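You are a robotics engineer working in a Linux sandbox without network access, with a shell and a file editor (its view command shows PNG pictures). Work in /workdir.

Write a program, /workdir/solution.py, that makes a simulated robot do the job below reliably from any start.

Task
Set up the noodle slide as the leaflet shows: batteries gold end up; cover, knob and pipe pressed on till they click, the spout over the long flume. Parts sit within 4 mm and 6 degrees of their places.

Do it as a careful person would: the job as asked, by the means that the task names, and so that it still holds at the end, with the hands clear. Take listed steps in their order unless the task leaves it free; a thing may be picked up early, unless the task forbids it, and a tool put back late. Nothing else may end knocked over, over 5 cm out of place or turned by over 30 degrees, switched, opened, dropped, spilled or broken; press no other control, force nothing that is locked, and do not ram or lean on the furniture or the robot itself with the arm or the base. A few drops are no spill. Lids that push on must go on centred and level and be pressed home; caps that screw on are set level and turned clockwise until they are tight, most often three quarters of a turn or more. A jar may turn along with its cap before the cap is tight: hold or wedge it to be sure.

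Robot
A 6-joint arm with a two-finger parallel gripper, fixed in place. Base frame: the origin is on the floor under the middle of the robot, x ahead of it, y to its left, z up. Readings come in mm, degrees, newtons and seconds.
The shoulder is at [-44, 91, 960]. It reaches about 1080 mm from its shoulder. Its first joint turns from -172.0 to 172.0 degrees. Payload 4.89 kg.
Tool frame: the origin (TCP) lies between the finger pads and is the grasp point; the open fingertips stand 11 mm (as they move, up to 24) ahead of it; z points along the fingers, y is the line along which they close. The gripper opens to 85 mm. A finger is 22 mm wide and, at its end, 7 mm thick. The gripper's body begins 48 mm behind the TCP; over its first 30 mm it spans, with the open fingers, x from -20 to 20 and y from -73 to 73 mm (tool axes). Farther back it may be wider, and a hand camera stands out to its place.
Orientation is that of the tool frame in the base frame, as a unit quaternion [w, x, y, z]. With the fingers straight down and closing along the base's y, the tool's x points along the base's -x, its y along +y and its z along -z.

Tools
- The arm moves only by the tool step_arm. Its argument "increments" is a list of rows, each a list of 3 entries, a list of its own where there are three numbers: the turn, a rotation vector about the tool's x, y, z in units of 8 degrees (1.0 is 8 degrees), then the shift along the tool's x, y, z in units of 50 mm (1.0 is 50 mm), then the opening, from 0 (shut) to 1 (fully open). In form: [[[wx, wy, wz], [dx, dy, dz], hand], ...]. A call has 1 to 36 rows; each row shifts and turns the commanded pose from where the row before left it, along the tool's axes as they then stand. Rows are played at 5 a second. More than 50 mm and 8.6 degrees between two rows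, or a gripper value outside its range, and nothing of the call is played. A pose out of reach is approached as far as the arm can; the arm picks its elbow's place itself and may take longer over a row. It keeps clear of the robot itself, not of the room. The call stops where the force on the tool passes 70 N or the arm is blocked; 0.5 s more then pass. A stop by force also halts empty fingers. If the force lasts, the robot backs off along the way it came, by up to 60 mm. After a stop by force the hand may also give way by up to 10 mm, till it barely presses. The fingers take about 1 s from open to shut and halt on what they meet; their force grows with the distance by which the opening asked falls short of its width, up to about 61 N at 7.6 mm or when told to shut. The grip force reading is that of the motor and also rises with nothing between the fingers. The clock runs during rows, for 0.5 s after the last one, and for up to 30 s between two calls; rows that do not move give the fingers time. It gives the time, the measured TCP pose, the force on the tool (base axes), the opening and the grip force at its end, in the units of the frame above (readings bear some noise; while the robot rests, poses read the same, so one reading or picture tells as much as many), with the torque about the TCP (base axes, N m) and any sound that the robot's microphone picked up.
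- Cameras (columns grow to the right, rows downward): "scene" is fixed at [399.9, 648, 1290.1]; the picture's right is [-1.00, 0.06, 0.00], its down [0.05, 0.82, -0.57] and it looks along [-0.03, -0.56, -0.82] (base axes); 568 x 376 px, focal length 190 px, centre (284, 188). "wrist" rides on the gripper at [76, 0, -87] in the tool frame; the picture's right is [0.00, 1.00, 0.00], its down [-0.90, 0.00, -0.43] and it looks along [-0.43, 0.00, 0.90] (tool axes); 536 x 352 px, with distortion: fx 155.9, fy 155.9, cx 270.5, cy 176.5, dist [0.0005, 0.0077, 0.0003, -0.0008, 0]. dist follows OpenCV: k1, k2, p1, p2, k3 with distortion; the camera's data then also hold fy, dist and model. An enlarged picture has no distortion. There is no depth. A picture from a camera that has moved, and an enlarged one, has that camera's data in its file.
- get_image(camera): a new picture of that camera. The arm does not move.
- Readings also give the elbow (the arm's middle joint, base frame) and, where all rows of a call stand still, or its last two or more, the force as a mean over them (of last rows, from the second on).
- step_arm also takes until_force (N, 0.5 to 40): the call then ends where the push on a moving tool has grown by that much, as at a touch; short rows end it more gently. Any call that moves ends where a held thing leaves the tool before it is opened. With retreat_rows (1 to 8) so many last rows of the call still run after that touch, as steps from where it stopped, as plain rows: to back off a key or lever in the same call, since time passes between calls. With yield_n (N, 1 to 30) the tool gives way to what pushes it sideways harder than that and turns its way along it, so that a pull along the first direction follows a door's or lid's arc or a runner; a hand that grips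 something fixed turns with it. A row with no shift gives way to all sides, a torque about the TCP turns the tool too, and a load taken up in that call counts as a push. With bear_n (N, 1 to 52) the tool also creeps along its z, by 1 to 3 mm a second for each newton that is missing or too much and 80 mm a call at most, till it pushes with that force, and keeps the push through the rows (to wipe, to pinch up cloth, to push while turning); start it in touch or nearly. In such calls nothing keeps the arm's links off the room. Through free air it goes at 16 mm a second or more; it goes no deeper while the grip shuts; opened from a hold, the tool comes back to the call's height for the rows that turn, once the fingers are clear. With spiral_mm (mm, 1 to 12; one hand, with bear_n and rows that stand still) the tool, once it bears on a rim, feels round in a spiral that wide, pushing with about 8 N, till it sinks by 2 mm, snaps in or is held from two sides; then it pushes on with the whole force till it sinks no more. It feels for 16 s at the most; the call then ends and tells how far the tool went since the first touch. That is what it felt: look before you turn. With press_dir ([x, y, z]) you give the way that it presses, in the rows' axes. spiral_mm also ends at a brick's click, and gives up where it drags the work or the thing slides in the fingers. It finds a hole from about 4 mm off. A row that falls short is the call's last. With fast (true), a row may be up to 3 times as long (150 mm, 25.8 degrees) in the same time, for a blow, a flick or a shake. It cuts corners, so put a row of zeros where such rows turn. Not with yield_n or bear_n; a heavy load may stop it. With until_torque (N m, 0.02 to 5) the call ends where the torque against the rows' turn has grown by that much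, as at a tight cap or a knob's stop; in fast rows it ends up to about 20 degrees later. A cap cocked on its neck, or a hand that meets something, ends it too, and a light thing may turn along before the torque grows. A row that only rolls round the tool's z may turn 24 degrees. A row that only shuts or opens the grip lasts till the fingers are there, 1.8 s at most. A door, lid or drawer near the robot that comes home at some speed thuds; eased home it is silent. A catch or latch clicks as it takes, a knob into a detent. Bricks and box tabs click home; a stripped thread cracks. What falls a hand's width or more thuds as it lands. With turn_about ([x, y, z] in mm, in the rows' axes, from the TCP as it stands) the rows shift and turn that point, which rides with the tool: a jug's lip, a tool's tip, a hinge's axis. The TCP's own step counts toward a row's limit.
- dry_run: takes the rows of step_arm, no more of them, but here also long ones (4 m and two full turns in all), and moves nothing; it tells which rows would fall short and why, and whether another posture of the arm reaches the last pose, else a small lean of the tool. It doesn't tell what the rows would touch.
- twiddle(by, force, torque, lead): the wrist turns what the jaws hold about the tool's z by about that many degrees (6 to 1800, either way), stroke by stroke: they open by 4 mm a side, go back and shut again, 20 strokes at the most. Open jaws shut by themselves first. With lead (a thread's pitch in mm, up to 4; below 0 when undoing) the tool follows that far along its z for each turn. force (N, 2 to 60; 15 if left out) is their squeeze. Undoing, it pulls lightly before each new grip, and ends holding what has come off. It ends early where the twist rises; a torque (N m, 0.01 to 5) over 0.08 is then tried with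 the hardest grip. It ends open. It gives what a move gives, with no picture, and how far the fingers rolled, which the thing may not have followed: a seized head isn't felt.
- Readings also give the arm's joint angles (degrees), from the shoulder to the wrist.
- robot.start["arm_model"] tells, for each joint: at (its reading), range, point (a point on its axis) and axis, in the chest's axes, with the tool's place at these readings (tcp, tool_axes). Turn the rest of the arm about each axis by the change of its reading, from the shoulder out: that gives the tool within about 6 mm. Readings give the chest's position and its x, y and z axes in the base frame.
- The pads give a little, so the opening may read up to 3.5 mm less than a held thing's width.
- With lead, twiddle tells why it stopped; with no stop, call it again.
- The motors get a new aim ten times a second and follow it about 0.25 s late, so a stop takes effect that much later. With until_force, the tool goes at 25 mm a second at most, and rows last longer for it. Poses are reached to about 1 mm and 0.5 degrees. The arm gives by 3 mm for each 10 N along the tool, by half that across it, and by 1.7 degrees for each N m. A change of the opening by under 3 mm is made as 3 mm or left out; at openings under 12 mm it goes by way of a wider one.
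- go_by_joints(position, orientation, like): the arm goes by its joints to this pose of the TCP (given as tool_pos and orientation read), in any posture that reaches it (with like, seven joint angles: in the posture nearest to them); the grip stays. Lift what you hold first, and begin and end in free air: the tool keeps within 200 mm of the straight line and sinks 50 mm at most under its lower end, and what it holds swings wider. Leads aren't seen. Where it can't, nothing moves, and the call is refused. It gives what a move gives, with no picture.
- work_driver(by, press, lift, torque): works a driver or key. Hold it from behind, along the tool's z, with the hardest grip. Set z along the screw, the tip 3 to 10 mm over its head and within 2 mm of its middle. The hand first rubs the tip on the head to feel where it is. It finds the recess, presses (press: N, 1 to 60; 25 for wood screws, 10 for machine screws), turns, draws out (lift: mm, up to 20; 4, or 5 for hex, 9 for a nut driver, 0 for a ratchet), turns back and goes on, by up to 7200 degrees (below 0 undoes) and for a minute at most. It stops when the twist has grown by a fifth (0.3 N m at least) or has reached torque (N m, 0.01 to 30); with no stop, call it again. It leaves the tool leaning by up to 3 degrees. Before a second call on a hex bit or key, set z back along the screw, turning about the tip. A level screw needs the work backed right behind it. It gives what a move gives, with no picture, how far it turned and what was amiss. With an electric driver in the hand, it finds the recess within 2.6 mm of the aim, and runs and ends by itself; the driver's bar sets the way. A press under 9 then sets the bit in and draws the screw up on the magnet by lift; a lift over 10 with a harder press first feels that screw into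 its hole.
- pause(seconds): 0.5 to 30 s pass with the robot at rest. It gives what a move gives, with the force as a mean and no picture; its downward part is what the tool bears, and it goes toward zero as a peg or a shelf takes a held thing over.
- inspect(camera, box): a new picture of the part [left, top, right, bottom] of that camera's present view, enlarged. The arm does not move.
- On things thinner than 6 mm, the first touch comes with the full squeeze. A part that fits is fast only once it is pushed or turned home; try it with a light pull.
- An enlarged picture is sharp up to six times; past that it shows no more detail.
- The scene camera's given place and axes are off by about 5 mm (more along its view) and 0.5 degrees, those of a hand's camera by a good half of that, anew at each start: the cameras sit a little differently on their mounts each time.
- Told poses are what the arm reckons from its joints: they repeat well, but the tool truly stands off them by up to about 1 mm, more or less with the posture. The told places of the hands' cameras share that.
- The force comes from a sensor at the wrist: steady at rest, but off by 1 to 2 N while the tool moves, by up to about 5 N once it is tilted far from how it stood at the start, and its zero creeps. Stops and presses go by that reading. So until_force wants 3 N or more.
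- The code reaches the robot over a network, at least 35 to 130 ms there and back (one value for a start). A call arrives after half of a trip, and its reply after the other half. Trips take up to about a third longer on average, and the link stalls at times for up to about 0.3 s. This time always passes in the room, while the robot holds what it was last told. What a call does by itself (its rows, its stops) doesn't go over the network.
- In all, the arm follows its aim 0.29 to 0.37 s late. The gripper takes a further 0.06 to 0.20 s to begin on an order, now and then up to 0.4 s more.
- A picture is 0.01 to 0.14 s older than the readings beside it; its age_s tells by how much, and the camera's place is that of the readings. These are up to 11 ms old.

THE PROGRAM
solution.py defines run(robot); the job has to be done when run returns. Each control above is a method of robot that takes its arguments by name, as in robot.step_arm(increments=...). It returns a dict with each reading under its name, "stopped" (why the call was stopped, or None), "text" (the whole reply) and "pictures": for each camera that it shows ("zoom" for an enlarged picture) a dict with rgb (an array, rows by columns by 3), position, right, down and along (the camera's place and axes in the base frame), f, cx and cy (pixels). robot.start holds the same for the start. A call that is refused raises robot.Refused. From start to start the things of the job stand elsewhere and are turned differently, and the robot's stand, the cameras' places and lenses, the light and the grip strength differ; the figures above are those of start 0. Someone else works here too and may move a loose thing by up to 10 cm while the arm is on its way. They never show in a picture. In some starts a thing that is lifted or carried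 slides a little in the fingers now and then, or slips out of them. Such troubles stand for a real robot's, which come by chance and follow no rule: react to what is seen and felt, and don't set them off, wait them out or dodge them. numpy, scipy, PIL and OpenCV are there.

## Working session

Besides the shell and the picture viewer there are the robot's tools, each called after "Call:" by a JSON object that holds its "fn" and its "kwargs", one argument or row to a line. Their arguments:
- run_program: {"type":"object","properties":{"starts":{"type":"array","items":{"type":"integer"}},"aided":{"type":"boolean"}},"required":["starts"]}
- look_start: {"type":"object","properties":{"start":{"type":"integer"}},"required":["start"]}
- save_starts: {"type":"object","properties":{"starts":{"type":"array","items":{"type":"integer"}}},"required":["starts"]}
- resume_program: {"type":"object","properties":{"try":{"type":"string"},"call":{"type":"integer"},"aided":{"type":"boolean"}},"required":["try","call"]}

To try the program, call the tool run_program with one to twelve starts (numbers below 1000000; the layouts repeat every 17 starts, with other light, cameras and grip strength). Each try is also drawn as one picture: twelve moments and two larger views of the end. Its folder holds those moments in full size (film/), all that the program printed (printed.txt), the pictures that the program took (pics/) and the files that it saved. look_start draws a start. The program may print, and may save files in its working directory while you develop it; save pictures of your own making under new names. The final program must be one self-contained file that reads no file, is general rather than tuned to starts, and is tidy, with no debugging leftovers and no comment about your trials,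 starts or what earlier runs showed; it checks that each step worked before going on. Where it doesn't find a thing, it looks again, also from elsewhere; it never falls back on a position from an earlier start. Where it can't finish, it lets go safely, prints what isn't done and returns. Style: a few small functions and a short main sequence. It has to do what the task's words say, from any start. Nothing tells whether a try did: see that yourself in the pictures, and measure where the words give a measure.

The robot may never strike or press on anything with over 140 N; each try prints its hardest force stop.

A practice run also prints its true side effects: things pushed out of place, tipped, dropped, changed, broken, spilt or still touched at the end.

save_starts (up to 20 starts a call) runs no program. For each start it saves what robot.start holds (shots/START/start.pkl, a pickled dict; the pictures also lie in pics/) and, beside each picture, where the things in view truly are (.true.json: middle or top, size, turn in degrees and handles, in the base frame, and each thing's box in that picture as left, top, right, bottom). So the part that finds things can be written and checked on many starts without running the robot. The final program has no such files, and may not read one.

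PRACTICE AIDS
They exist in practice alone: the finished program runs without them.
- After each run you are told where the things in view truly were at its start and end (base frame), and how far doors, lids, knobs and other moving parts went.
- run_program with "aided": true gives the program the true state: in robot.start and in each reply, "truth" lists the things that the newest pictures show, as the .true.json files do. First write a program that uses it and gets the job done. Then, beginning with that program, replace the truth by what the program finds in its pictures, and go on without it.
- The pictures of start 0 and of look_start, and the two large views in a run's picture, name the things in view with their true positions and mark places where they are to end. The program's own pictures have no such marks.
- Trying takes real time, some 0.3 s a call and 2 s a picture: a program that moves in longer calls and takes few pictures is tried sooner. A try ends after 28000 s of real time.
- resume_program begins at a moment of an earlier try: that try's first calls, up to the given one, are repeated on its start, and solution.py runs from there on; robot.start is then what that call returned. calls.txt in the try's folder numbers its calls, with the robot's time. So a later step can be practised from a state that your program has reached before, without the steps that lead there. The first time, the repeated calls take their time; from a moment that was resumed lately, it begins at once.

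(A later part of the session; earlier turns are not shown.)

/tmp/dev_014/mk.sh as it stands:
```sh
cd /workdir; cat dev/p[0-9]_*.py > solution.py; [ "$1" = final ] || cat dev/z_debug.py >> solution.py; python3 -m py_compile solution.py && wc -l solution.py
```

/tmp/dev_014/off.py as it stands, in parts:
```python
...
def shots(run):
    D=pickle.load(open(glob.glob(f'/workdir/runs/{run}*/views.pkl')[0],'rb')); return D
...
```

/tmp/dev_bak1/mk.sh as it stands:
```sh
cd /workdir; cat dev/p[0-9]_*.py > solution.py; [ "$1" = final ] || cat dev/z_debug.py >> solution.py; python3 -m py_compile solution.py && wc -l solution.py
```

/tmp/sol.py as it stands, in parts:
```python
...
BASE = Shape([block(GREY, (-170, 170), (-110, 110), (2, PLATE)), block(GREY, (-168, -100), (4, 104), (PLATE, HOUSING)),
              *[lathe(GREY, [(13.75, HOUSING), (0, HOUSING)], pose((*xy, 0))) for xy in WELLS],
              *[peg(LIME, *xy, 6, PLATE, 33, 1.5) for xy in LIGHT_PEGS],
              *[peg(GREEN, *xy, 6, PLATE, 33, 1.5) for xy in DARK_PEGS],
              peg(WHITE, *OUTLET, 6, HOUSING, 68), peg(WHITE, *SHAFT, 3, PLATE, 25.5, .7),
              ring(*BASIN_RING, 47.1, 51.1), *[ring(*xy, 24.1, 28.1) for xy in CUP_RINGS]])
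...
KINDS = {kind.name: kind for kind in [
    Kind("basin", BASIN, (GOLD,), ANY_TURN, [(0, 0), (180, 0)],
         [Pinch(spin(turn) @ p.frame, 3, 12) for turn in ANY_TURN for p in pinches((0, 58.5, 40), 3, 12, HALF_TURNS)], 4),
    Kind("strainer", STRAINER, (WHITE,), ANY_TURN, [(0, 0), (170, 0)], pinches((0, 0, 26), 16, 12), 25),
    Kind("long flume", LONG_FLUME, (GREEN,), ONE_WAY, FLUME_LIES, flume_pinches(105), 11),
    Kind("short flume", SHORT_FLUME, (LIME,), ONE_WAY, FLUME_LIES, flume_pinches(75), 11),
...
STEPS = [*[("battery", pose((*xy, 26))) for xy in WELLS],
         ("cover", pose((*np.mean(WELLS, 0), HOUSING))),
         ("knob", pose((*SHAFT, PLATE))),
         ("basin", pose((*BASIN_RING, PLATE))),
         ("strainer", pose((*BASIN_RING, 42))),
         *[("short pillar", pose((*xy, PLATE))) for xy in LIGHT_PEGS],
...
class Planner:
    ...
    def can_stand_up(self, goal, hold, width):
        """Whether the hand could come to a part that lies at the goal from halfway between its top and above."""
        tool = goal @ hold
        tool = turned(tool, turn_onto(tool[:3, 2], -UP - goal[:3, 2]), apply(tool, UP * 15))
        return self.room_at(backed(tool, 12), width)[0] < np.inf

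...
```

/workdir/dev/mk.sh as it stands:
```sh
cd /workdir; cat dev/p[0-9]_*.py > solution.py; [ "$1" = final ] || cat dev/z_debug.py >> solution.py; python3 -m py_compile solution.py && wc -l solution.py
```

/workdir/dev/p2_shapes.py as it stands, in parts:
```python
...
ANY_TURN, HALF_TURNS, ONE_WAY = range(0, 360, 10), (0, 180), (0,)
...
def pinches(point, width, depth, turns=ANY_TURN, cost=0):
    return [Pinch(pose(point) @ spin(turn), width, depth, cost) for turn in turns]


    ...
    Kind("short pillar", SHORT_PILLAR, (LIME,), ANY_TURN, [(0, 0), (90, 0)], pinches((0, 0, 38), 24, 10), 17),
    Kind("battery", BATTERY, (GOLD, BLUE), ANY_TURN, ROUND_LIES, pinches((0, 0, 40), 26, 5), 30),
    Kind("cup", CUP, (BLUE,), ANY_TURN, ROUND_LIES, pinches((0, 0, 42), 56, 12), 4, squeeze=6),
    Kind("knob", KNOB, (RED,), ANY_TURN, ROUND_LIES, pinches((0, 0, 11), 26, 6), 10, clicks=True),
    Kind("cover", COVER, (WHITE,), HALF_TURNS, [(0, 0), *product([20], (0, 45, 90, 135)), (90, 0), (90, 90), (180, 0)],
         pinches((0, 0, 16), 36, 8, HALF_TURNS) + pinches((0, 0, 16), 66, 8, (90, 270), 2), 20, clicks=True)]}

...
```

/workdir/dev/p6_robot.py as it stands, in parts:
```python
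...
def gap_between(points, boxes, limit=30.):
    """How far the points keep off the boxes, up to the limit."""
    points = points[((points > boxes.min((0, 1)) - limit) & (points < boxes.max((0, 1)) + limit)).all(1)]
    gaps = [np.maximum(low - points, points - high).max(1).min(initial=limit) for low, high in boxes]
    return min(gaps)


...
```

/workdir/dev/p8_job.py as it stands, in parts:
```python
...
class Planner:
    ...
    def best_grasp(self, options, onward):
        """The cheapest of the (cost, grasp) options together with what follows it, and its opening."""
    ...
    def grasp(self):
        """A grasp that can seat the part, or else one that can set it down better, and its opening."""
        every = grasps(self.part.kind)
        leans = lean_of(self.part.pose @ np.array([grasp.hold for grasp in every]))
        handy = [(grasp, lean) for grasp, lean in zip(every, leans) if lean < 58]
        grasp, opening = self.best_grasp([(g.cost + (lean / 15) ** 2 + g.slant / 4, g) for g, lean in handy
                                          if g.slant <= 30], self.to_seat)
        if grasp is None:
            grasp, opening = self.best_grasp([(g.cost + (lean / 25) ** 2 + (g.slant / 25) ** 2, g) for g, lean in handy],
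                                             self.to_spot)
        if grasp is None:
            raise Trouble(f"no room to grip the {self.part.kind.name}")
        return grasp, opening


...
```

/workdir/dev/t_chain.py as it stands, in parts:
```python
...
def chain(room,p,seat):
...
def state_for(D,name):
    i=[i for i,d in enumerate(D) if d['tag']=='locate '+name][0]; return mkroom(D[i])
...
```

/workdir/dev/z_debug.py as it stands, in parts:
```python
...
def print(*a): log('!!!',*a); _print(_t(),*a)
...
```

```bash
cd /workdir/dev; kill -- -$(cat /tmp/bash_jobs.1000/1bfacce01379/pid) 2>/dev/null; export OMP_NUM_THREADS=1; cat > t_prof.py <<'E'
from t_chain import *
D=shots('015_start38'); room=state_for(D,'pipe'); p=[q for q in room.parts if q.kind.name=='pipe'][0]; p.seat=STEPS[12][1]
print({k:len(v.shape.skin) for k,v in KINDS.items()},len(BASE.skin))
import pstats
pr=cProfile.Profile(); pr.enable(); print(chain(room,p,p.seat)); pr.disable(); pstats.Stats(pr).sort_stats('cumtime').print_stats(16)
E
python3 t_prof.py | cut -c1-150 | grep -v '^$'
```

```text
{'basin': 8190, 'strainer': 5947, 'long flume': 6808, 'short flume': 5889, 'pipe': 2728, 'tall pillar': 1890, 'short pillar': 974, 'battery': 938, 'cu
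['w22 s75 l22>(525,-61)t0', 'w22 s0 l0>SEAT']
         14857573 function calls (14745947 primitive calls) in 51.826 seconds
   Ordered by: cumulative time
   List reduced from 158 to 16 due to restriction <16>
   ncalls  tottime  percall  cumtime  percall filename:lineno(function)
        1    0.001    0.001   51.826   51.826 /workdir/dev/t_chain.py:4(chain)
     5447    0.060    0.000   50.021    0.009 /tmp/sol.py:973(hand_clearance)
     5916    0.438    0.000   49.705    0.008 /tmp/sol.py:961(clearance)
        2    0.004    0.002   48.238   24.119 /tmp/sol.py:1371(grasp)
        3    0.007    0.002   48.008   16.003 /tmp/sol.py:1358(best_grasp)
      919    0.015    0.000   47.938    0.052 /tmp/sol.py:1283(room_at)
138387/26761    0.069    0.000   47.705    0.002 {built-in method builtins.min}
     6245    0.015    0.000   47.693    0.008 /tmp/sol.py:1292(<genexpr>)
   120357   15.348    0.000   46.244    0.000 /tmp/sol.py:901(gap_between)
  4050153   29.062    0.000   29.062    0.000 {method 'reduce' of 'numpy.ufunc' objects}
  1952998    0.530    0.000   24.481    0.000 {method 'max' of 'numpy.ndarray' objects}
   120357    0.046    0.000    3.530    0.000 {method 'all' of 'numpy.ndarray' objects}
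        2    0.003    0.002    3.473    1.737 /tmp/sol.py:991(carry)
      451    0.003    0.000    3.466    0.008 /tmp/sol.py:997(at)
```

```bash
cd /workdir/dev; python3 - <<'E'
def sub(f,a,b):
    s=open(f).read(); assert s.count(a)==1,(f,a,s.count(a)); open(f,'w').write(s.replace(a,b))
sub('p6_robot.py','''    points = points[((points > boxes.min((0, 1)) - limit) & (points < boxes.max((0, 1)) + limit)).all(1)]
    gaps = [np.maximum(low - points, points - high).max(1).min(initial=limit) for low, high in boxes]
    return min(gaps)
''','''    points, boxes = np.array(points.T, np.float32, order="C"), boxes[..., None].astype(np.float32)
    near = points[:, ((points > boxes.min((0, 1)) - limit) & (points < boxes.max((0, 1)) + limit)).all(0)].copy("C")
    return float(np.maximum(boxes[:, 0] - near, near - boxes[:, 1]).max(1).min(initial=limit))
''')
sub('p2_shapes.py','''pinches((0, 0, 40), 26, 5), 30)''','''pinches((0, 0, 40), 26, 5) + pinches((0, 0, 12), 26, 5, cost=3), 30)''')
sub('p2_shapes.py','''pinches((0, 0, 42), 56, 12), 4, squeeze=6)''','''pinches((0, 0, 42), 56, 12) + pinches((0, 0, 12), 49, 8, cost=3), 4,
         squeeze=6)''')
sub('p2_shapes.py','''pinches((0, 0, 11), 26, 6), 10, clicks=True)''','''pinches((0, 0, 11), 26, 6) + pinches((0, 0, 5), 26, 4, cost=3), 10,
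         clicks=True)''')
sub('p2_shapes.py','''         pinches((0, 0, 16), 36, 8, HALF_TURNS) + pinches((0, 0, 16), 66, 8, (90, 270), 2), 20, clicks=True)''','''         [p for z, cost in ((16, 0), (8, 3)) for width, turns in ((36, HALF_TURNS), (66, (90, 270)))
          for p in pinches((0, 0, z), width, 8, turns, cost + 2 * (width > 36))], 20, clicks=True)''')
sub('p8_job.py','''            grasp, opening = self.best_grasp([(g.cost + (lean / 25) ** 2 + (g.slant / 25) ** 2, g) for g, lean in handy],
                                             self.to_spot)''','''            grasp, opening = self.best_grasp([(g.cost + (lean / 25) ** 2 + (g.slant / 25) ** 2 + 15 * (g.slant > 80), g)
                                              for g, lean in handy], self.to_spot)''')
E
export OMP_NUM_THREADS=1; python3 t_prof.py | cut -c1-150 | grep -v '^$' | head -14;  (timeout 400 python3 t_chain.py 1 12 battery knob > /tmp/c1.txt &  timeout 400 python3 t_chain.py 2 8 cover short_pillar cup > /tmp/c2.txt; wait); cat /tmp/c1.txt /tmp/c2.txt | grep -v "(0, 0).*SEAT"
```

```text
{'basin': 8190, 'strainer': 5947, 'long flume': 6808, 'short flume': 5889, 'pipe': 2728, 'tall pillar': 1890, 'short pillar': 974, 'battery': 938, 'cu
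['w22 s75 l22>(525,-61)t0', 'w22 s0 l0>SEAT']
         3830731 function calls (3823363 primitive calls) in 7.764 seconds
   Ordered by: cumulative time
   List reduced from 158 to 16 due to restriction <16>
   ncalls  tottime  percall  cumtime  percall filename:lineno(function)
        1    0.001    0.001    7.764    7.764 /workdir/dev/t_chain.py:4(chain)
     4135    0.028    0.000    6.654    0.002 /tmp/sol.py:976(hand_clearance)
        2    0.004    0.002    6.630    3.315 /tmp/sol.py:1374(grasp)
     4604    0.311    0.000    6.460    0.001 /tmp/sol.py:964(clearance)
        3    0.005    0.002    6.364    2.121 /tmp/sol.py:1361(best_grasp)
      779    0.009    0.000    6.312    0.008 /tmp/sol.py:1286(room_at)
14282/6914    0.006    0.000    6.149    0.001 {built-in method builtins.min}
     4605    0.005    0.000    6.145    0.001 /tmp/sol.py:1295(<genexpr>)
battery 38 (90, 0) [462.0, -111.0, 756.0] r417 w26 s90 l0>(465,-21)t90 w26 s60 l30>(465,-21)t0 w26 s0 l0>SEAT 10s
battery 47 (180, 0) [664.0, 316.0, 783.0] r682 w26 s135 l45>(566,26)t90 w26 s60 l30>(567,-54)t0 w26 s0 l0>SEAT 11s
battery 47 (180, 0) [561.0, 132.0, 767.0] r518 w26 s135 l45>(566,26)t90 w26 s60 l30>(567,-54)t0 w26 s0 l0>SEAT 8s
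battery 38 (90, 0) [676.0, 197.0, 772.0] r647 w26 s45 l46>(675,99)t0 w26 s0 l0>SEAT 11s
battery 50 (90, 0) [666.0, 643.0, 756.0] r884 w26 s90 l10>(510,574)t90 w26 s60 l30>(513,14)t0 w26 s0 l0>SEAT 11s
battery 50 (90, 0) [682.0, 612.0, 756.0] r872 w26 s105 l25>(510,614)t90 w26 s60 l30>(513,14)t0 w26 s0 l0>SEAT 7s
battery 38 (90, 0) [511.0, 640.0, 756.0] r783 w26 s90 l0>(465,619)t90 w26 s60 l30>(465,-21)t0 w26 s0 l0>SEAT 11s
battery 47 (90, 0) [656.0, 457.0, 756.0] r751 w26 s60 l31>(563,466)t0 w26 s0 l0>SEAT 4s
knob 50 (180, 0) [773.0, 350.0, 752.0] r795 FAIL no room to grip the knob 4s
knob 47 (0, 0) [829.0, 405.0, 752.0] r870 FAIL no room to grip the knob 8s
knob 47 (90, 0) [641.0, 201.0, 772.0] r615 w26 s90 l0>(597,-94)t90 w26 s45 l45>(567,-94)t0 w26 s0 l0>SEAT 53s
knob 44 (90, 0) [458.0, -53.0, 756.0] r401 w26 s45 l45>(476,-42)t0 w26 s0 l0>SEAT 21s
knob 50 (90, 0) [565.0, 61.0, 756.0] r509 w26 s90 l20>(543,14)t90 w26 s45 l45>(543,14)t0 w26 s0 l0>SEAT 28s
knob 44 (180, 0) [413.0, 609.0, 752.0] r704 w26 s135 l45>(416,559)t90 w26 s45 l45>(416,559)t0 w26 s0 l0>SEAT 27s
knob 44 (90, 0) [497.0, 485.0, 756.0] r653 FAIL no room to grip the knob 8s
knob 47 (90, 0) [781.0, 551.0, 756.0] r908 w26 s90 l0>(563,466)t90 w26 s90 l0>(563,466)t90 w26 s90 l0>(563,466)t90 w26 s90 l0>(563,466)t90 w26 s90 l0>(563,466)t90 LOOP 120s
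knob 44 (90, 0) [575.0, -175.0, 756.0] r544 FAIL no room to grip the knob 5s
cover 50 (90, 0) [536.0, 46.0, 776.0] r478 w36 s45 l45>(543,14)t0 w36 s0 l0>SEAT 1s
cover 49 (90, 90) [609.0, 8.0, 777.0] r549 FAIL no room to grip the cover 10s
cover 47 (90, 90) [620.0, -102.0, 761.0] r569 w66 s60 l30>(597,-94)t0 w36 s0 l0>SEAT 1s
cover 50 (90, 0) [514.0, 588.0, 776.0] r743 w36 s45 l45>(543,14)t0 w36 s0 l0>SEAT 1s
cover 38 (180, 0) [639.0, 301.0, 772.0] r653 w36 s135 l45>(495,579)t90 w36 s45 l45>(495,579)t0 w36 s0 l0>SEAT 3s
cover 49 (90, 90) [634.0, 398.0, 761.0] r698 FAIL no room to grip the cover 2s
short pillar 47 (90, 0) [574.0, -99.0, 755.0] r524 w24 s60 l30>(597,-94)t0 w24 s0 l0>SEAT 1s
short pillar 49 (90, 0) [733.0, 32.0, 755.0] r673 w24 s60 l31>(705,-210)t0 w24 s0 l0>SEAT 4s
short pillar 47 (90, 0) [775.0, 86.0, 771.0] r720 w24 s60 l30>(597,-94)t0 w24 s0 l0>SEAT 2s
short pillar 38 (90, 0) [458.0, 451.0, 755.0] r601 FAIL no room to grip the short pillar 5s
short pillar 38 (90, 0) [591.0, 233.0, 771.0] r580 w24 s75 l18>(555,-61)t0 w24 s0 l0>SEAT 3s
cup 38 (90, 0) [622.0, -95.0, 771.0] r570 w56 s45 l45>(585,-61)t0 w56 s0 l0>SEAT 2s
cup 47 (180, 0) [683.0, 445.0, 766.0] r766 w49 s135 l45>(623,466)t90 w56 s45 l46>(623,426)t0 w56 s0 l0>SEAT 5s
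cup 49 (90, 0) [425.0, 401.0, 771.0] r542 w56 s60 l30>(495,430)t0 w56 s0 l0>SEAT 2s
cup 38 (180, 0) [509.0, -52.0, 766.0] r452 w49 s135 l45>(555,-61)t90 w56 s45 l46>(585,-61)t0 w56 s0 l0>SEAT 6s
cup 50 (90, 0) [687.0, 3.0, 771.0] r627 w56 s60 l36>(544,-26)t0 w56 s0 l0>SEAT 5s
```

```bash
cd /workdir/dev; python3 - <<'E'
def sub(f,a,b):
    s=open(f).read(); assert s.count(a)==1,(f,a,s.count(a)); open(f,'w').write(s.replace(a,b))
sub('p2_shapes.py','''pinches((0, 0, 11), 26, 6) + pinches((0, 0, 5), 26, 4, cost=3), 10,
         clicks=True)''','''
         [p for z, cost in ((11, 0), (15, 2), (4, 3)) for p in pinches((0, 0, z), 26, 6, cost=cost)], 10, clicks=True)''')
sub('p2_shapes.py','ROUND_LIES, \n','ROUND_LIES,\n')
E
export OMP_NUM_THREADS=1; (timeout 300 python3 t_chain.py 5 14 knob > /tmp/c1.txt &  timeout 300 python3 t_chain.py 3 7 tall_pillar short_flume long_flume pipe > /tmp/c2.txt; wait); cat /tmp/c1.txt /tmp/c2.txt | grep -v "(0, 0).*SEAT" | cut -c1-170
```

```text
knob 49 (90, 0) [440.0, 533.0, 756.0] r654 FAIL no room to grip the knob 13s
knob 44 (90, 0) [509.0, 418.0, 756.0] r614 w26 s90 l0>(416,519)t90 w26 s60 l30>(416,559)t0 w26 s0 l0>SEAT 30s
knob 44 (90, 0) [454.0, 144.0, 772.0] r419 w26 s90 l0>(416,519)t90 w26 s60 l30>(416,559)t0 w26 s0 l0>SEAT 21s
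knob 44 (90, 0) [468.0, 451.0, 756.0] r608 w26 s90 l0>(416,519)t90 w26 s60 l30>(416,559)t0 w26 s0 l0>SEAT 30s
knob 44 (180, 0) [475.0, 426.0, 752.0] r595 FAIL no room to grip the knob 5s
knob 38 (90, 0) [499.0, 285.0, 772.0] r523 w26 s45 l45>(465,619)t0 w26 s0 l0>SEAT 22s
knob 47 (180, 0) [815.0, 235.0, 752.0] r790 FAIL no room to grip the knob 7s
knob 49 (180, 0) [716.0, 54.0, 752.0] r659 FAIL no room to grip the knob 6s
knob 49 (180, 0) [646.0, 449.0, 752.0] r738 FAIL no room to grip the knob 4s
knob 50 (90, 0) [619.0, 200.0, 772.0] r593 w26 s60 l30>(510,574)t0 w26 s15 l15>SEAT 32s
knob 49 (180, 0) [563.0, 341.0, 752.0] r608 FAIL no room to grip the knob 6s
knob 44 (180, 0) [622.0, 338.0, 768.0] r656 FAIL no room to grip the knob 6s
knob 50 (90, 0) [620.0, 54.0, 756.0] r563 w26 s90 l20>(543,14)t90 w26 s45 l45>(543,14)t0 w26 s0 l0>SEAT 19s
tall pillar 50 (90, 0) [826.0, 64.0, 755.0] r769 FAIL no room to grip the tall pillar 2s
tall pillar 38 (90, 0) [447.0, -32.0, 755.0] r388 w24 s75 l15>(555,-61)t0 w24 s0 l0>SEAT 2s
tall pillar 49 (90, 0) [488.0, -115.0, 755.0] r443 w24 s60 l30>(495,-210)t0 w24 s0 l0>SEAT 2s
tall pillar 50 (90, 0) [717.0, -30.0, 755.0] r658 w24 s75 l18>(574,-26)t0 w24 s0 l0>SEAT 3s
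tall pillar 44 (90, 0) [630.0, 623.0, 755.0] r844 w24 s90 l0>(416,519)t90 w24 s60 l30>(416,439)t0 w24 s0 l0>SEAT 5s
tall pillar 49 (90, 0) [692.0, 448.0, 755.0] r775 w24 s75 l15>(465,390)t0 w24 s0 l0>SEAT 3s
short flume 50 (85, 90) [611.0, -70.0, 761.0] r555 w7 s40 l45>(574,-106)t0 w38 s0 l0>SEAT 1s
short flume 49 (180, 0) [699.0, -235.0, 772.0] r681 w30 s135 l45>(615,-210)t90 w7 s40 l50>(615,-210)t0 w38 s0 l0>SEAT 2s
short flume 44 (180, 0) [429.0, 539.0, 772.0] r654 w30 s135 l45>(476,478)t90 w7 s40 l50>(566,478)t0 w38 s0 l0>SEAT 3s
short flume 47 (85, 90) [635.0, -231.0, 762.0] r620 w7 s40 l45>(628,-214)t0 w38 s0 l0>SEAT 1s
short flume 44 (180, 0) [423.0, -244.0, 772.0] r438 w30 s135 l45>(506,-162)t90 w7 s40 l50>(506,-162)t0 w38 s0 l0>SEAT 1s
short flume 44 (85, 90) [489.0, 546.0, 762.0] r695 w7 s40 l45>(566,478)t0 w38 s0 l0>SEAT 1s
long flume 38 (85, -90) [561.0, 697.0, 762.0] r858 w7 s40 l45>(525,579)t0 w38 s0 l0>SEAT 1s
long flume 38 (85, -90) [678.0, -42.0, 762.0] r619 w30 s90 l5>(555,-61)t90 w30 s90 l0>(525,-61)t90 w30 s90 l0>(525,-61)t90 w30 s90 l0>(525,-61)t90 w30 s90 l0>(525,-61)t90
long flume 44 (85, 90) [661.0, 560.0, 762.0] r821 w30 s90 l5>(566,518)t90 w30 s90 l0>(506,518)t90 w7 s40 l50>(476,518)t0 w38 s0 l0>SEAT 9s
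long flume 44 (85, 90) [357.0, -13.0, 762.0] r297 w30 s90 l5>(506,-162)t90 w7 s40 l50>(506,-162)t0 w38 s0 l0>SEAT 1s
long flume 49 (85, -90) [512.0, -168.0, 762.0] r482 w7 s40 l45>(615,-210)t0 w38 s0 l0>SEAT 3s
long flume 49 (85, 90) [699.0, 540.0, 762.0] r836 w30 s90 l5>(585,510)t90 w7 s40 l50>(525,510)t0 w38 s0 l0>SEAT 8s
long flume 44 (85, -90) [488.0, -126.0, 762.0] r446 w7 s40 l45>(506,-162)t0 w38 s0 l0>SEAT 3s
pipe 49 (90, 270) [545.0, -133.0, 761.0] r503 w22 s75 l18>(495,430)t0 w22 s0 l0>SEAT 4s
pipe 49 (90, 0) [697.0, 597.0, 779.0] r873 w22 s75 l52>(495,430)t0 w22 s0 l0>SEAT 2s
pipe 50 (90, 270) [574.0, -6.0, 761.0] r514 w22 s60 l30>(544,-66)t0 w22 s0 l0>SEAT 1s
pipe 49 (90, 240) [722.0, 344.0, 770.0] r746 w22 s75 l18>(495,390)t0 w22 s0 l0>SEAT 12s
pipe 47 (90, 210) [614.0, -255.0, 777.0] r610 w22 s60 l31>(628,-214)t0 w22 s0 l0>SEAT 3s
pipe 49 (90, 120) [450.0, -305.0, 770.0] r496 w22 s75 l15>(495,-210)t0 w22 s0 l0>SEAT 2s
pipe 38 (90, 330) [546.0, 129.0, 793.0] r503 w22 s60 l30>(525,-61)t0 w22 s0 l0>SEAT 1s
```

```bash
cd /workdir; sh dev/mk.sh
```

```text
1649 solution.py
```

Call:
{"fn": "run_program", "kwargs": {
  "starts": [35,52,40,43,56,59,65,69]
}}

```text
start 35: the program ran to its end; ended at 1683 s after 718 calls; force stops 0; side effects: none; picture: runs/016_start35/film.png
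truly, at the start (base frame, mm): noodle slide base middle [635.0, 300.0, 776.0], turned -90.0 degrees; pump battery middle [503.0, 87.0, 767.0], turned 160.0 degrees; dipping cup middle [755.0, 62.0, 765.0], turned -90.0 degrees; tall pillar middle [763.0, 522.0, 800.0], turned -90.0 degrees; short pillar middle [476.0, 458.0, 771.0], turned -162.0 degrees; pump battery middle [481.0, -17.0, 767.0], turned 57.0 degrees; dipping cup middle [665.0, 62.0, 765.0], turned -90.0 degrees; tall pillar middle [701.0, 522.0, 800.0], turned -90.0 degrees; short pillar middle [577.0, 522.0, 771.0], turned -90.0 degrees; noodle basin middle [760.0, -74.0, 766.0], turned -92.0 degrees; noodle strainer middle [590.0, -68.0, 760.0], turned -90.0 degrees; short flume middle [622.0, 618.0, 770.0], turned 180.0 degrees; long flume middle [741.0, 714.0, 772.0], turned -23.0 degrees; battery cover middle [585.0, 40.0, 755.0], turned 164.0 degrees; flow knob middle [454.0, -85.0, 743.0], turned -78.0 degrees; spout pipe middle [518.0, 528.0, 750.0], turned -82.0 degrees
truly, at the end (base frame, mm): noodle slide base middle [635.0, 300.0, 776.0], turned -90.0 degrees; dipping cup middle [562.0, 168.0, 781.0], turned -48.0 degrees; tall pillar middle [710.0, 255.0, 816.0], turned -121.0 degrees; dipping cup middle [563.0, 239.0, 781.0], turned -54.0 degrees; tall pillar middle [710.0, 360.0, 816.0], turned -118.0 degrees; noodle basin middle [589.0, 341.0, 782.0], turned -49.0 degrees; noodle strainer middle [591.0, 340.0, 802.0], turned -51.0 degrees; short flume middle [670.0, 233.0, 834.0], turned 124.0 degrees; long flume middle [711.0, 294.0, 893.0], turned -90.0 degrees; battery cover middle [661.0, 434.0, 811.0], turned -90.0 degrees; flow knob middle [635.0, 160.0, 767.0], turned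 28.0 degrees; spout pipe middle [713.0, 427.0, 873.0], turned -90.0 degrees; teal t-shirt middle [672.0, 1040.0, 752.0], its own corners (two of the hem, then the upper outer ends) [[621.0, 1017.0, 733.0], [676.0, 1046.0, 732.0], [704.0, 978.0, 731.0], [628.0, 1155.0, 731.0]], the middle of its top edge [717.0, 1075.0, 732.0], 22% lying open
 979 long flume: the long flume doesn't go down into its place
1006 long flume: the long flume doesn't go down into its place
1160 pipe: the pipe isn't where it was
1510 basin: the basin isn't where it was
1683 Stopped, as the basin isn't to be found. Not done: basin.
cpu 267, 247 pictures

start 52: the program ran to its end; ended at 1453 s after 624 calls; force stops 0; side effects: none; picture: runs/016_start52/film.png
truly, at the start (base frame, mm): noodle slide base middle [635.0, 300.0, 776.0], turned -90.0 degrees; pump battery middle [503.0, 87.0, 767.0], turned 160.0 degrees; dipping cup middle [755.0, 62.0, 765.0], turned -90.0 degrees; tall pillar middle [763.0, 522.0, 800.0], turned -90.0 degrees; short pillar middle [476.0, 458.0, 771.0], turned -162.0 degrees; pump battery middle [481.0, -17.0, 767.0], turned 57.0 degrees; dipping cup middle [665.0, 62.0, 765.0], turned -90.0 degrees; tall pillar middle [701.0, 522.0, 800.0], turned -90.0 degrees; short pillar middle [577.0, 522.0, 771.0], turned -90.0 degrees; noodle basin middle [760.0, -74.0, 766.0], turned -91.0 degrees; noodle strainer middle [590.0, -68.0, 760.0], turned -90.0 degrees; short flume middle [622.0, 618.0, 770.0], turned -180.0 degrees; long flume middle [740.0, 714.0, 772.0], turned -23.0 degrees; battery cover middle [585.0, 40.0, 755.0], turned 164.0 degrees; flow knob middle [454.0, -84.0, 743.0], turned -78.0 degrees; spout pipe middle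 [518.0, 528.0, 750.0], turned -82.0 degrees
truly, at the end (base frame, mm): noodle slide base middle [636.0, 300.0, 776.0], turned -90.0 degrees; dipping cup middle [563.0, 167.0, 781.0], turned -40.0 degrees; tall pillar middle [710.0, 255.0, 816.0], turned -121.0 degrees; short pillar middle [657.0, 254.0, 787.0], turned 170.0 degrees; dipping cup middle [563.0, 239.0, 781.0], turned -40.0 degrees; tall pillar middle [710.0, 361.0, 816.0], turned -110.0 degrees; short pillar middle [698.0, 192.0, 787.0], turned 180.0 degrees; noodle basin middle [590.0, 341.0, 782.0], turned -49.0 degrees; noodle strainer middle [591.0, 340.0, 802.0], turned -53.0 degrees; short flume middle [670.0, 233.0, 834.0], turned 124.0 degrees; long flume middle [710.0, 295.0, 893.0], turned -90.0 degrees; battery cover middle [661.0, 434.0, 811.0], turned -90.0 degrees; flow knob middle [636.0, 160.0, 767.0], turned 164.0 degrees; spout pipe middle [713.0, 428.0, 873.0], turned -90.0 degrees; pastry board middle [635.0, 300.0, 736.0], turned -90.0 degrees
1059 long flume: the long flume doesn't go down into its place
1073 long flume: the long flume doesn't go down into its place
1082 long flume: the long flume doesn't go down into its place
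1090 long flume: the long flume doesn't go down into its place
1098 long flume: the long flume doesn't go down into its place
1453 The noodle slide is set up.
cpu 208, 203 pictures

start 40: the program ran to its end; ended at 1265 s after 587 calls; force stops 0; side effects: none; picture: runs/016_start40/film.png
truly, at the start (base frame, mm): noodle slide base middle [585.0, 100.0, 776.0], turned -90.0 degrees; pump battery middle [437.0, 139.0, 767.0], turned -48.0 degrees; dipping cup middle [792.0, -193.0, 753.0], turned 80.0 degrees; tall pillar middle [713.0, 322.0, 800.0], turned -90.0 degrees; short pillar middle [598.0, 339.0, 771.0], turned -132.0 degrees; pump battery middle [426.0, -165.0, 767.0], turned 84.0 degrees; dipping cup middle [615.0, -138.0, 765.0], turned -90.0 degrees; tall pillar middle [651.0, 322.0, 800.0], turned -90.0 degrees; short pillar middle [446.0, 275.0, 771.0], turned 112.0 degrees; noodle basin middle [677.0, -265.0, 766.0], turned -90.0 degrees; noodle strainer middle [540.0, -268.0, 760.0], turned -90.0 degrees; short flume middle [572.0, 418.0, 770.0], turned -180.0 degrees; long flume middle [543.0, 501.0, 772.0], turned 4.0 degrees; battery cover middle [536.0, -169.0, 755.0], turned 9.0 degrees; flow knob middle [435.0, -257.0, 751.0], turned 93.0 degrees; spout pipe middle [444.0, 394.0, 755.0], turned -25.0 degrees
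truly, at the end (base frame, mm): noodle slide base middle [586.0, 100.0, 776.0], turned -90.0 degrees; dipping cup middle [792.0, -193.0, 753.0], turned 80.0 degrees; tall pillar middle [660.0, 55.0, 816.0], turned -120.0 degrees; short pillar middle [648.0, -8.0, 787.0], turned -166.0 degrees; dipping cup middle [609.0, -126.0, 765.0], turned -91.0 degrees; tall pillar middle [660.0, 160.0, 816.0], turned -108.0 degrees; noodle basin middle [541.0, 140.0, 782.0], turned -47.0 degrees; noodle strainer middle [541.0, 140.0, 802.0], turned -50.0 degrees; short flume middle [619.0, 34.0, 834.0], turned 124.0 degrees; long flume middle [661.0, 94.0, 893.0], turned -90.0 degrees; battery cover middle [612.0, 234.0, 811.0], turned 90.0 degrees; flow knob middle [586.0, -40.0, 767.0], turned 127.0 degrees; spout pipe middle [663.0, 228.0, 873.0], turned -93.0 degrees; pastry board middle [585.0, 100.0, 736.0], turned -90.0 degrees; noodle slide leaflet middle [865.0, 100.0, 863.0], turned -90.0 degrees
1166 cup: the arm stopped in row 6: the held thing left the tool; the commanded pose is now the measured one
1173 cup: the cup isn't to be seen in the fingers
1180 cup: the cup isn't to be seen in the fingers
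1183 cup: the cup isn't to be seen in the fingers
1187 cup: the cup isn't to be seen in the fingers
1190 cup: the cup isn't to be seen in the fingers
1194 cup: the cup isn't to be seen in the fingers
1197 cup: the cup isn't to be seen in the fingers
1201 cup: the cup isn't to be seen in the fingers
1204 cup: the cup isn't to be seen in the fingers
1208 cup: the cup isn't to be seen in the fingers
1211 cup: the cup isn't to be seen in the fingers
1215 cup: the cup isn't to be seen in the fingers
1218 cup: the cup isn't to be seen in the fingers
1222 cup: the cup isn't to be seen in the fingers
1226 cup: the cup isn't to be seen in the fingers
1229 cup: the cup isn't to be seen in the fingers
1233 cup: the cup isn't to be seen in the fingers
1236 cup: the cup isn't to be seen in the fingers
1240 cup: the cup isn't to be seen in the fingers
1243 cup: the cup isn't to be seen in the fingers
1247 cup: the cup isn't to be seen in the fingers
1250 cup: the cup isn't to be seen in the fingers
1252 Stopped, as the cup couldn't be put in its place. Not done: cup, cup.
cpu 171, 188 pictures

start 43: the program ran to its end; ended at 1260 s after 554 calls; force stops 0; side effects: none; picture: runs/016_start43/film.png
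truly, at the start (base frame, mm): noodle slide base middle [635.0, 250.0, 776.0], turned -90.0 degrees; pump battery middle [494.0, 95.0, 767.0], turned -16.0 degrees; dipping cup middle [755.0, 12.0, 765.0], turned -90.0 degrees; tall pillar middle [763.0, 472.0, 800.0], turned -90.0 degrees; short pillar middle [474.0, 223.0, 771.0], turned 169.0 degrees; pump battery middle [480.0, -32.0, 767.0], turned 180.0 degrees; dipping cup middle [665.0, 12.0, 765.0], turned -90.0 degrees; tall pillar middle [701.0, 472.0, 800.0], turned -90.0 degrees; short pillar middle [483.0, 418.0, 771.0], turned -148.0 degrees; noodle basin middle [727.0, -115.0, 766.0], turned -90.0 degrees; noodle strainer middle [590.0, -118.0, 760.0], turned -90.0 degrees; short flume middle [622.0, 568.0, 770.0], turned -180.0 degrees; long flume middle [633.0, 645.0, 772.0], turned -180.0 degrees; battery cover middle [583.0, 10.0, 755.0], turned -90.0 degrees; flow knob middle [472.0, -119.0, 751.0], turned -102.0 degrees; spout pipe middle [478.0, 483.0, 736.0], turned -26.0 degrees
truly, at the end (base frame, mm): noodle slide base middle [634.0, 251.0, 776.0], turned -90.0 degrees; dipping cup middle [562.0, 120.0, 781.0], turned -120.0 degrees; tall pillar middle [709.0, 206.0, 816.0], turned -115.0 degrees; short pillar middle [654.0, 205.0, 787.0], turned 168.0 degrees; dipping cup middle [561.0, 191.0, 781.0], turned -47.0 degrees; tall pillar middle [709.0, 311.0, 816.0], turned -102.0 degrees; short pillar middle [696.0, 142.0, 787.0], turned 179.0 degrees; noodle basin middle [590.0, 291.0, 782.0], turned -48.0 degrees; noodle strainer middle [590.0, 291.0, 802.0], turned -42.0 degrees; short flume middle [669.0, 184.0, 834.0], turned 124.0 degrees; long flume middle [709.0, 245.0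, 893.0], turned -90.0 degrees; battery cover middle [661.0, 385.0, 811.0], turned -90.0 degrees; flow knob middle [634.0, 111.0, 767.0], turned -80.0 degrees; spout pipe middle [713.0, 378.0, 873.0], turned -88.0 degrees; pastry board middle [635.0, 250.0, 736.0], turned -90.0 degrees
 131 battery: the battery has moved
 144 battery: the battery isn't where it was
 176 battery: the arm stopped in row 12: the held thing left the tool; the commanded pose is now the measured one
1260 The noodle slide is set up.
cpu 180, 185 pictures

start 56: the program ran to its end; ended at 1336 s after 566 calls; force stops 0; side effects: none; picture: runs/016_start56/film.png
truly, at the start (base frame, mm): noodle slide base middle [635.0, 250.0, 776.0], turned -90.0 degrees; pump battery middle [486.0, 40.0, 767.0], turned 43.0 degrees; dipping cup middle [775.0, -7.0, 765.0], turned -179.0 degrees; tall pillar middle [763.0, 472.0, 800.0], turned -90.0 degrees; short pillar middle [537.0, 451.0, 771.0], turned 164.0 degrees; pump battery middle [579.0, 42.0, 767.0], turned 145.0 degrees; dipping cup middle [685.0, 27.0, 765.0], turned -161.0 degrees; tall pillar middle [701.0, 472.0, 800.0], turned -90.0 degrees; short pillar middle [577.0, 472.0, 771.0], turned -90.0 degrees; noodle basin middle [727.0, -115.0, 766.0], turned -90.0 degrees; noodle strainer middle [560.0, -84.0, 760.0], turned 0.0 degrees; short flume middle [588.0, 572.0, 770.0], turned 15.0 degrees; long flume middle [610.0, 701.0, 769.0], turned -154.0 degrees; battery cover middle [458.0, 137.0, 752.0], turned 39.0 degrees; flow knob middle [456.0, -87.0, 743.0], turned -83.0 degrees; spout pipe middle [452.0, 435.0, 749.0], turned 148.0 degrees
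truly, at the end (base frame, mm): noodle slide base middle [635.0, 250.0, 776.0], turned -90.0 degrees; dipping cup middle [562.0, 120.0, 781.0], turned 152.0 degrees; tall pillar middle [710.0, 205.0, 816.0], turned -108.0 degrees; short pillar middle [656.0, 204.0, 787.0], turned 145.0 degrees; dipping cup middle [563.0, 190.0, 781.0], turned -153.0 degrees; tall pillar middle [710.0, 310.0, 816.0], turned -104.0 degrees; short pillar middle [697.0, 142.0, 787.0], turned -119.0 degrees; noodle basin middle [589.0, 290.0, 782.0], turned -51.0 degrees; noodle strainer middle [590.0, 290.0, 802.0], turned 48.0 degrees; short flume middle [670.0, 184.0, 834.0], turned 123.0 degrees; long flume middle [710.0, 245.0, 893.0], turned -90.0 degrees; battery cover middle [661.0, 384.0, 811.0], turned 89.0 degrees; flow knob middle [635.0, 110.0, 767.0], turned 85.0 degrees; spout pipe middle [713.0, 378.0, 873.0], turned -89.0 degrees; pastry board middle [635.0, 250.0, 736.0], turned -90.0 degrees
1336 The noodle slide is set up.
cpu 230, 186 pictures

start 59: the program ran to its end; ended at 1127 s after 515 calls; force stops 0; side effects: none; picture: runs/016_start59/film.png
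truly, at the start (base frame, mm): noodle slide base middle [585.0, 300.0, 776.0], turned -90.0 degrees; pump battery middle [441.0, 96.0, 767.0], turned -104.0 degrees; dipping cup middle [705.0, 62.0, 765.0], turned -90.0 degrees; tall pillar middle [713.0, 522.0, 800.0], turned -90.0 degrees; short pillar middle [440.0, 391.0, 771.0], turned 58.0 degrees; pump battery middle [544.0, 72.0, 767.0], turned 150.0 degrees; dipping cup middle [615.0, 62.0, 765.0], turned -90.0 degrees; tall pillar middle [651.0, 522.0, 800.0], turned -90.0 degrees; short pillar middle [428.0, 264.0, 771.0], turned 73.0 degrees; noodle basin middle [677.0, -65.0, 766.0], turned -90.0 degrees; noodle strainer middle [540.0, -68.0, 760.0], turned -90.0 degrees; short flume middle [572.0, 618.0, 770.0], turned -180.0 degrees; long flume middle [540.0, 717.0, 772.0], turned -168.0 degrees; battery cover middle [401.0, 187.0, 749.0], turned -89.0 degrees; flow knob middle [453.0, -50.0, 751.0], turned -90.0 degrees; spout pipe middle [460.0, 540.0, 817.0], turned 90.0 degrees
truly, at the end (base frame, mm): noodle slide base middle [585.0, 300.0, 776.0], turned -90.0 degrees; dipping cup middle [513.0, 167.0, 781.0], turned -45.0 degrees; tall pillar middle [660.0, 255.0, 816.0], turned -107.0 degrees; short pillar middle [648.0, 192.0, 787.0], turned 56.0 degrees; dipping cup middle [513.0, 239.0, 781.0], turned -44.0 degrees; tall pillar middle [660.0, 360.0, 816.0], turned -106.0 degrees; short pillar middle [606.0, 254.0, 787.0], turned 66.0 degrees; noodle basin middle [541.0, 339.0, 782.0], turned -49.0 degrees; noodle strainer middle [540.0, 340.0, 802.0], turned -50.0 degrees; short flume middle [620.0, 234.0, 834.0], turned 124.0 degrees; long flume middle [660.0, 294.0, 893.0], turned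 -90.0 degrees; battery cover middle [611.0, 434.0, 811.0], turned -90.0 degrees; flow knob middle [585.0, 160.0, 767.0], turned -60.0 degrees; spout pipe middle [663.0, 427.0, 873.0], turned -92.0 degrees; pastry board middle [585.0, 300.0, 736.0], turned -90.0 degrees
 787 long flume: the long flume has moved
 801 long flume: the long flume isn't where it was
1127 The noodle slide is set up.
cpu 175, 179 pictures

start 65: the program ran to its end; ended at 1514 s after 665 calls; force stops 0; side effects: none; picture: runs/016_start65/film.png
truly, at the start (base frame, mm): noodle slide base middle [585.0, 200.0, 776.0], turned -90.0 degrees; pump battery middle [485.0, 0.0, 767.0], turned -31.0 degrees; dipping cup middle [769.0, -54.0, 759.0], turned -174.0 degrees; tall pillar middle [713.0, 422.0, 800.0], turned -90.0 degrees; short pillar middle [433.0, 555.0, 771.0], turned -140.0 degrees; pump battery middle [460.0, -85.0, 767.0], turned -90.0 degrees; dipping cup middle [577.0, -41.0, 765.0], turned 24.0 degrees; tall pillar middle [651.0, 422.0, 800.0], turned -90.0 degrees; short pillar middle [428.0, 333.0, 771.0], turned 90.0 degrees; noodle basin middle [677.0, -165.0, 766.0], turned -90.0 degrees; noodle strainer middle [540.0, -168.0, 760.0], turned -90.0 degrees; short flume middle [572.0, 518.0, 770.0], turned 180.0 degrees; long flume middle [575.0, 607.0, 772.0], turned 2.0 degrees; battery cover middle [413.0, 86.0, 753.0], turned -41.0 degrees; flow knob middle [435.0, 159.0, 751.0], turned -131.0 degrees; spout pipe middle [429.0, 419.0, 736.0], turned 48.0 degrees
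truly, at the end (base frame, mm): noodle slide base middle [585.0, 200.0, 776.0], turned -90.0 degrees; dipping cup middle [770.0, -54.0, 759.0], turned -174.0 degrees; tall pillar middle [660.0, 155.0, 816.0], turned -128.0 degrees; short pillar middle [648.0, 91.0, 787.0], turned 168.0 degrees; dipping cup middle [576.0, -42.0, 765.0], turned 27.0 degrees; tall pillar middle [660.0, 260.0, 816.0], turned -103.0 degrees; noodle basin middle [541.0, 239.0, 782.0], turned -46.0 degrees; noodle strainer middle [541.0, 239.0, 802.0], turned -50.0 degrees; short flume middle [619.0, 133.0, 834.0], turned 123.0 degrees; long flume middle [661.0, 193.0, 893.0], turned -90.0 degrees; battery cover middle [612.0, 334.0, 811.0], turned 90.0 degrees; flow knob middle [585.0, 60.0, 767.0], turned -142.0 degrees; spout pipe middle [663.0, 327.0, 873.0], turned -91.0 degrees; pastry board middle [585.0, 200.0, 736.0], turned -90.0 degrees; noodle slide leaflet middle [865.0, 200.0, 863.0], turned -90.0 degrees
 145 battery: the arm stopped in row 26: the held thing left the tool; the commanded pose is now the measured one
1107 long flume: the long flume doesn't go down into its place
1414 cup: the arm stopped in row 5: the held thing left the tool; the commanded pose is now the measured one
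1420 cup: the cup isn't to be seen in the fingers
1429 cup: the cup isn't to be seen in the fingers
1432 cup: the cup isn't to be seen in the fingers
1436 cup: the cup isn't to be seen in the fingers
1440 cup: the cup isn't to be seen in the fingers
1444 cup: the cup isn't to be seen in the fingers
1447 cup: the cup isn't to be seen in the fingers
1451 cup: the cup isn't to be seen in the fingers
1455 cup: the cup isn't to be seen in the fingers
1458 cup: the cup isn't to be seen in the fingers
1462 cup: the cup isn't to be seen in the fingers
1466 cup: the cup isn't to be seen in the fingers
1470 cup: the cup isn't to be seen in the fingers
1473 cup: the cup isn't to be seen in the fingers
1477 cup: the cup isn't to be seen in the fingers
1481 cup: the cup isn't to be seen in the fingers
1484 cup: the cup isn't to be seen in the fingers
1488 cup: the cup isn't to be seen in the fingers
1492 cup: the cup isn't to be seen in the fingers
1495 cup: the cup isn't to be seen in the fingers
1499 cup: the cup isn't to be seen in the fingers
1503 cup: the cup isn't to be seen in the fingers
1504 Stopped, as the cup couldn't be put in its place. Not done: cup, cup.
cpu 192, 208 pictures

start 69: the program ran to its end; ended at 1285 s after 554 calls; force stops 0; side effects: none; picture: runs/016_start69/film.png
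truly, at the start (base frame, mm): noodle slide base middle [635.0, 300.0, 776.0], turned -90.0 degrees; pump battery middle [503.0, 87.0, 767.0], turned 160.0 degrees; dipping cup middle [755.0, 62.0, 765.0], turned -90.0 degrees; tall pillar middle [763.0, 522.0, 800.0], turned -90.0 degrees; short pillar middle [476.0, 458.0, 771.0], turned -162.0 degrees; pump battery middle [481.0, -17.0, 767.0], turned 57.0 degrees; dipping cup middle [665.0, 62.0, 765.0], turned -90.0 degrees; tall pillar middle [701.0, 522.0, 800.0], turned -90.0 degrees; short pillar middle [577.0, 522.0, 771.0], turned -90.0 degrees; noodle basin middle [760.0, -74.0, 766.0], turned -91.0 degrees; noodle strainer middle [590.0, -68.0, 760.0], turned -90.0 degrees; short flume middle [622.0, 618.0, 770.0], turned -180.0 degrees; long flume middle [740.0, 714.0, 772.0], turned -23.0 degrees; battery cover middle [585.0, 40.0, 755.0], turned 164.0 degrees; flow knob middle [454.0, -84.0, 743.0], turned -78.0 degrees; spout pipe middle [518.0, 528.0, 750.0], turned -82.0 degrees
truly, at the end (base frame, mm): noodle slide base middle [635.0, 300.0, 776.0], turned -90.0 degrees; dipping cup middle [755.0, 62.0, 765.0], turned -90.0 degrees; tall pillar middle [710.0, 255.0, 816.0], turned -105.0 degrees; dipping cup middle [665.0, 62.0, 765.0], turned -90.0 degrees; tall pillar middle [710.0, 360.0, 816.0], turned -102.0 degrees; noodle basin middle [590.0, 341.0, 782.0], turned -49.0 degrees; noodle strainer middle [590.0, 339.0, 802.0], turned -51.0 degrees; short flume middle [669.0, 234.0, 834.0], turned 124.0 degrees; long flume middle [540.0, -86.0, 760.0], turned 143.0 degrees; battery cover middle [661.0, 434.0, 811.0], turned -90.0 degrees; flow knob middle [635.0, 160.0, 767.0], turned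 140.0 degrees; spout pipe middle [518.0, 528.0, 750.0], turned -82.0 degrees; pastry board middle [635.0, 300.0, 736.0], turned -90.0 degrees
 964 long flume: the long flume isn't where it was
 999 long flume: the fingers missed the long flume
1035 long flume: the fingers missed the long flume
1071 long flume: the fingers missed the long flume
1105 long flume: the fingers missed the long flume
1139 long flume: the fingers missed the long flume
1174 long flume: the fingers missed the long flume
1209 long flume: the fingers missed the long flume
1256 long flume: the long flume doesn't go down into its place
1259 long flume: the long flume isn't to be seen in the fingers
1262 long flume: no room to set the long flume down
1264 long flume: no room to set the long flume down
1266 long flume: no room to set the long flume down
1267 long flume: no room to set the long flume down
1268 long flume: no room to set the long flume down
1270 long flume: no room to set the long flume down
1271 long flume: no room to set the long flume down
1273 long flume: no room to set the long flume down
1274 long flume: no room to set the long flume down
1275 long flume: no room to set the long flume down
1277 long flume: no room to set the long flume down
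1278 Stopped, as the long flume couldn't be put in its place. Not done: long flume, pipe, cup, cup.
cpu 239, 178 pictures
```

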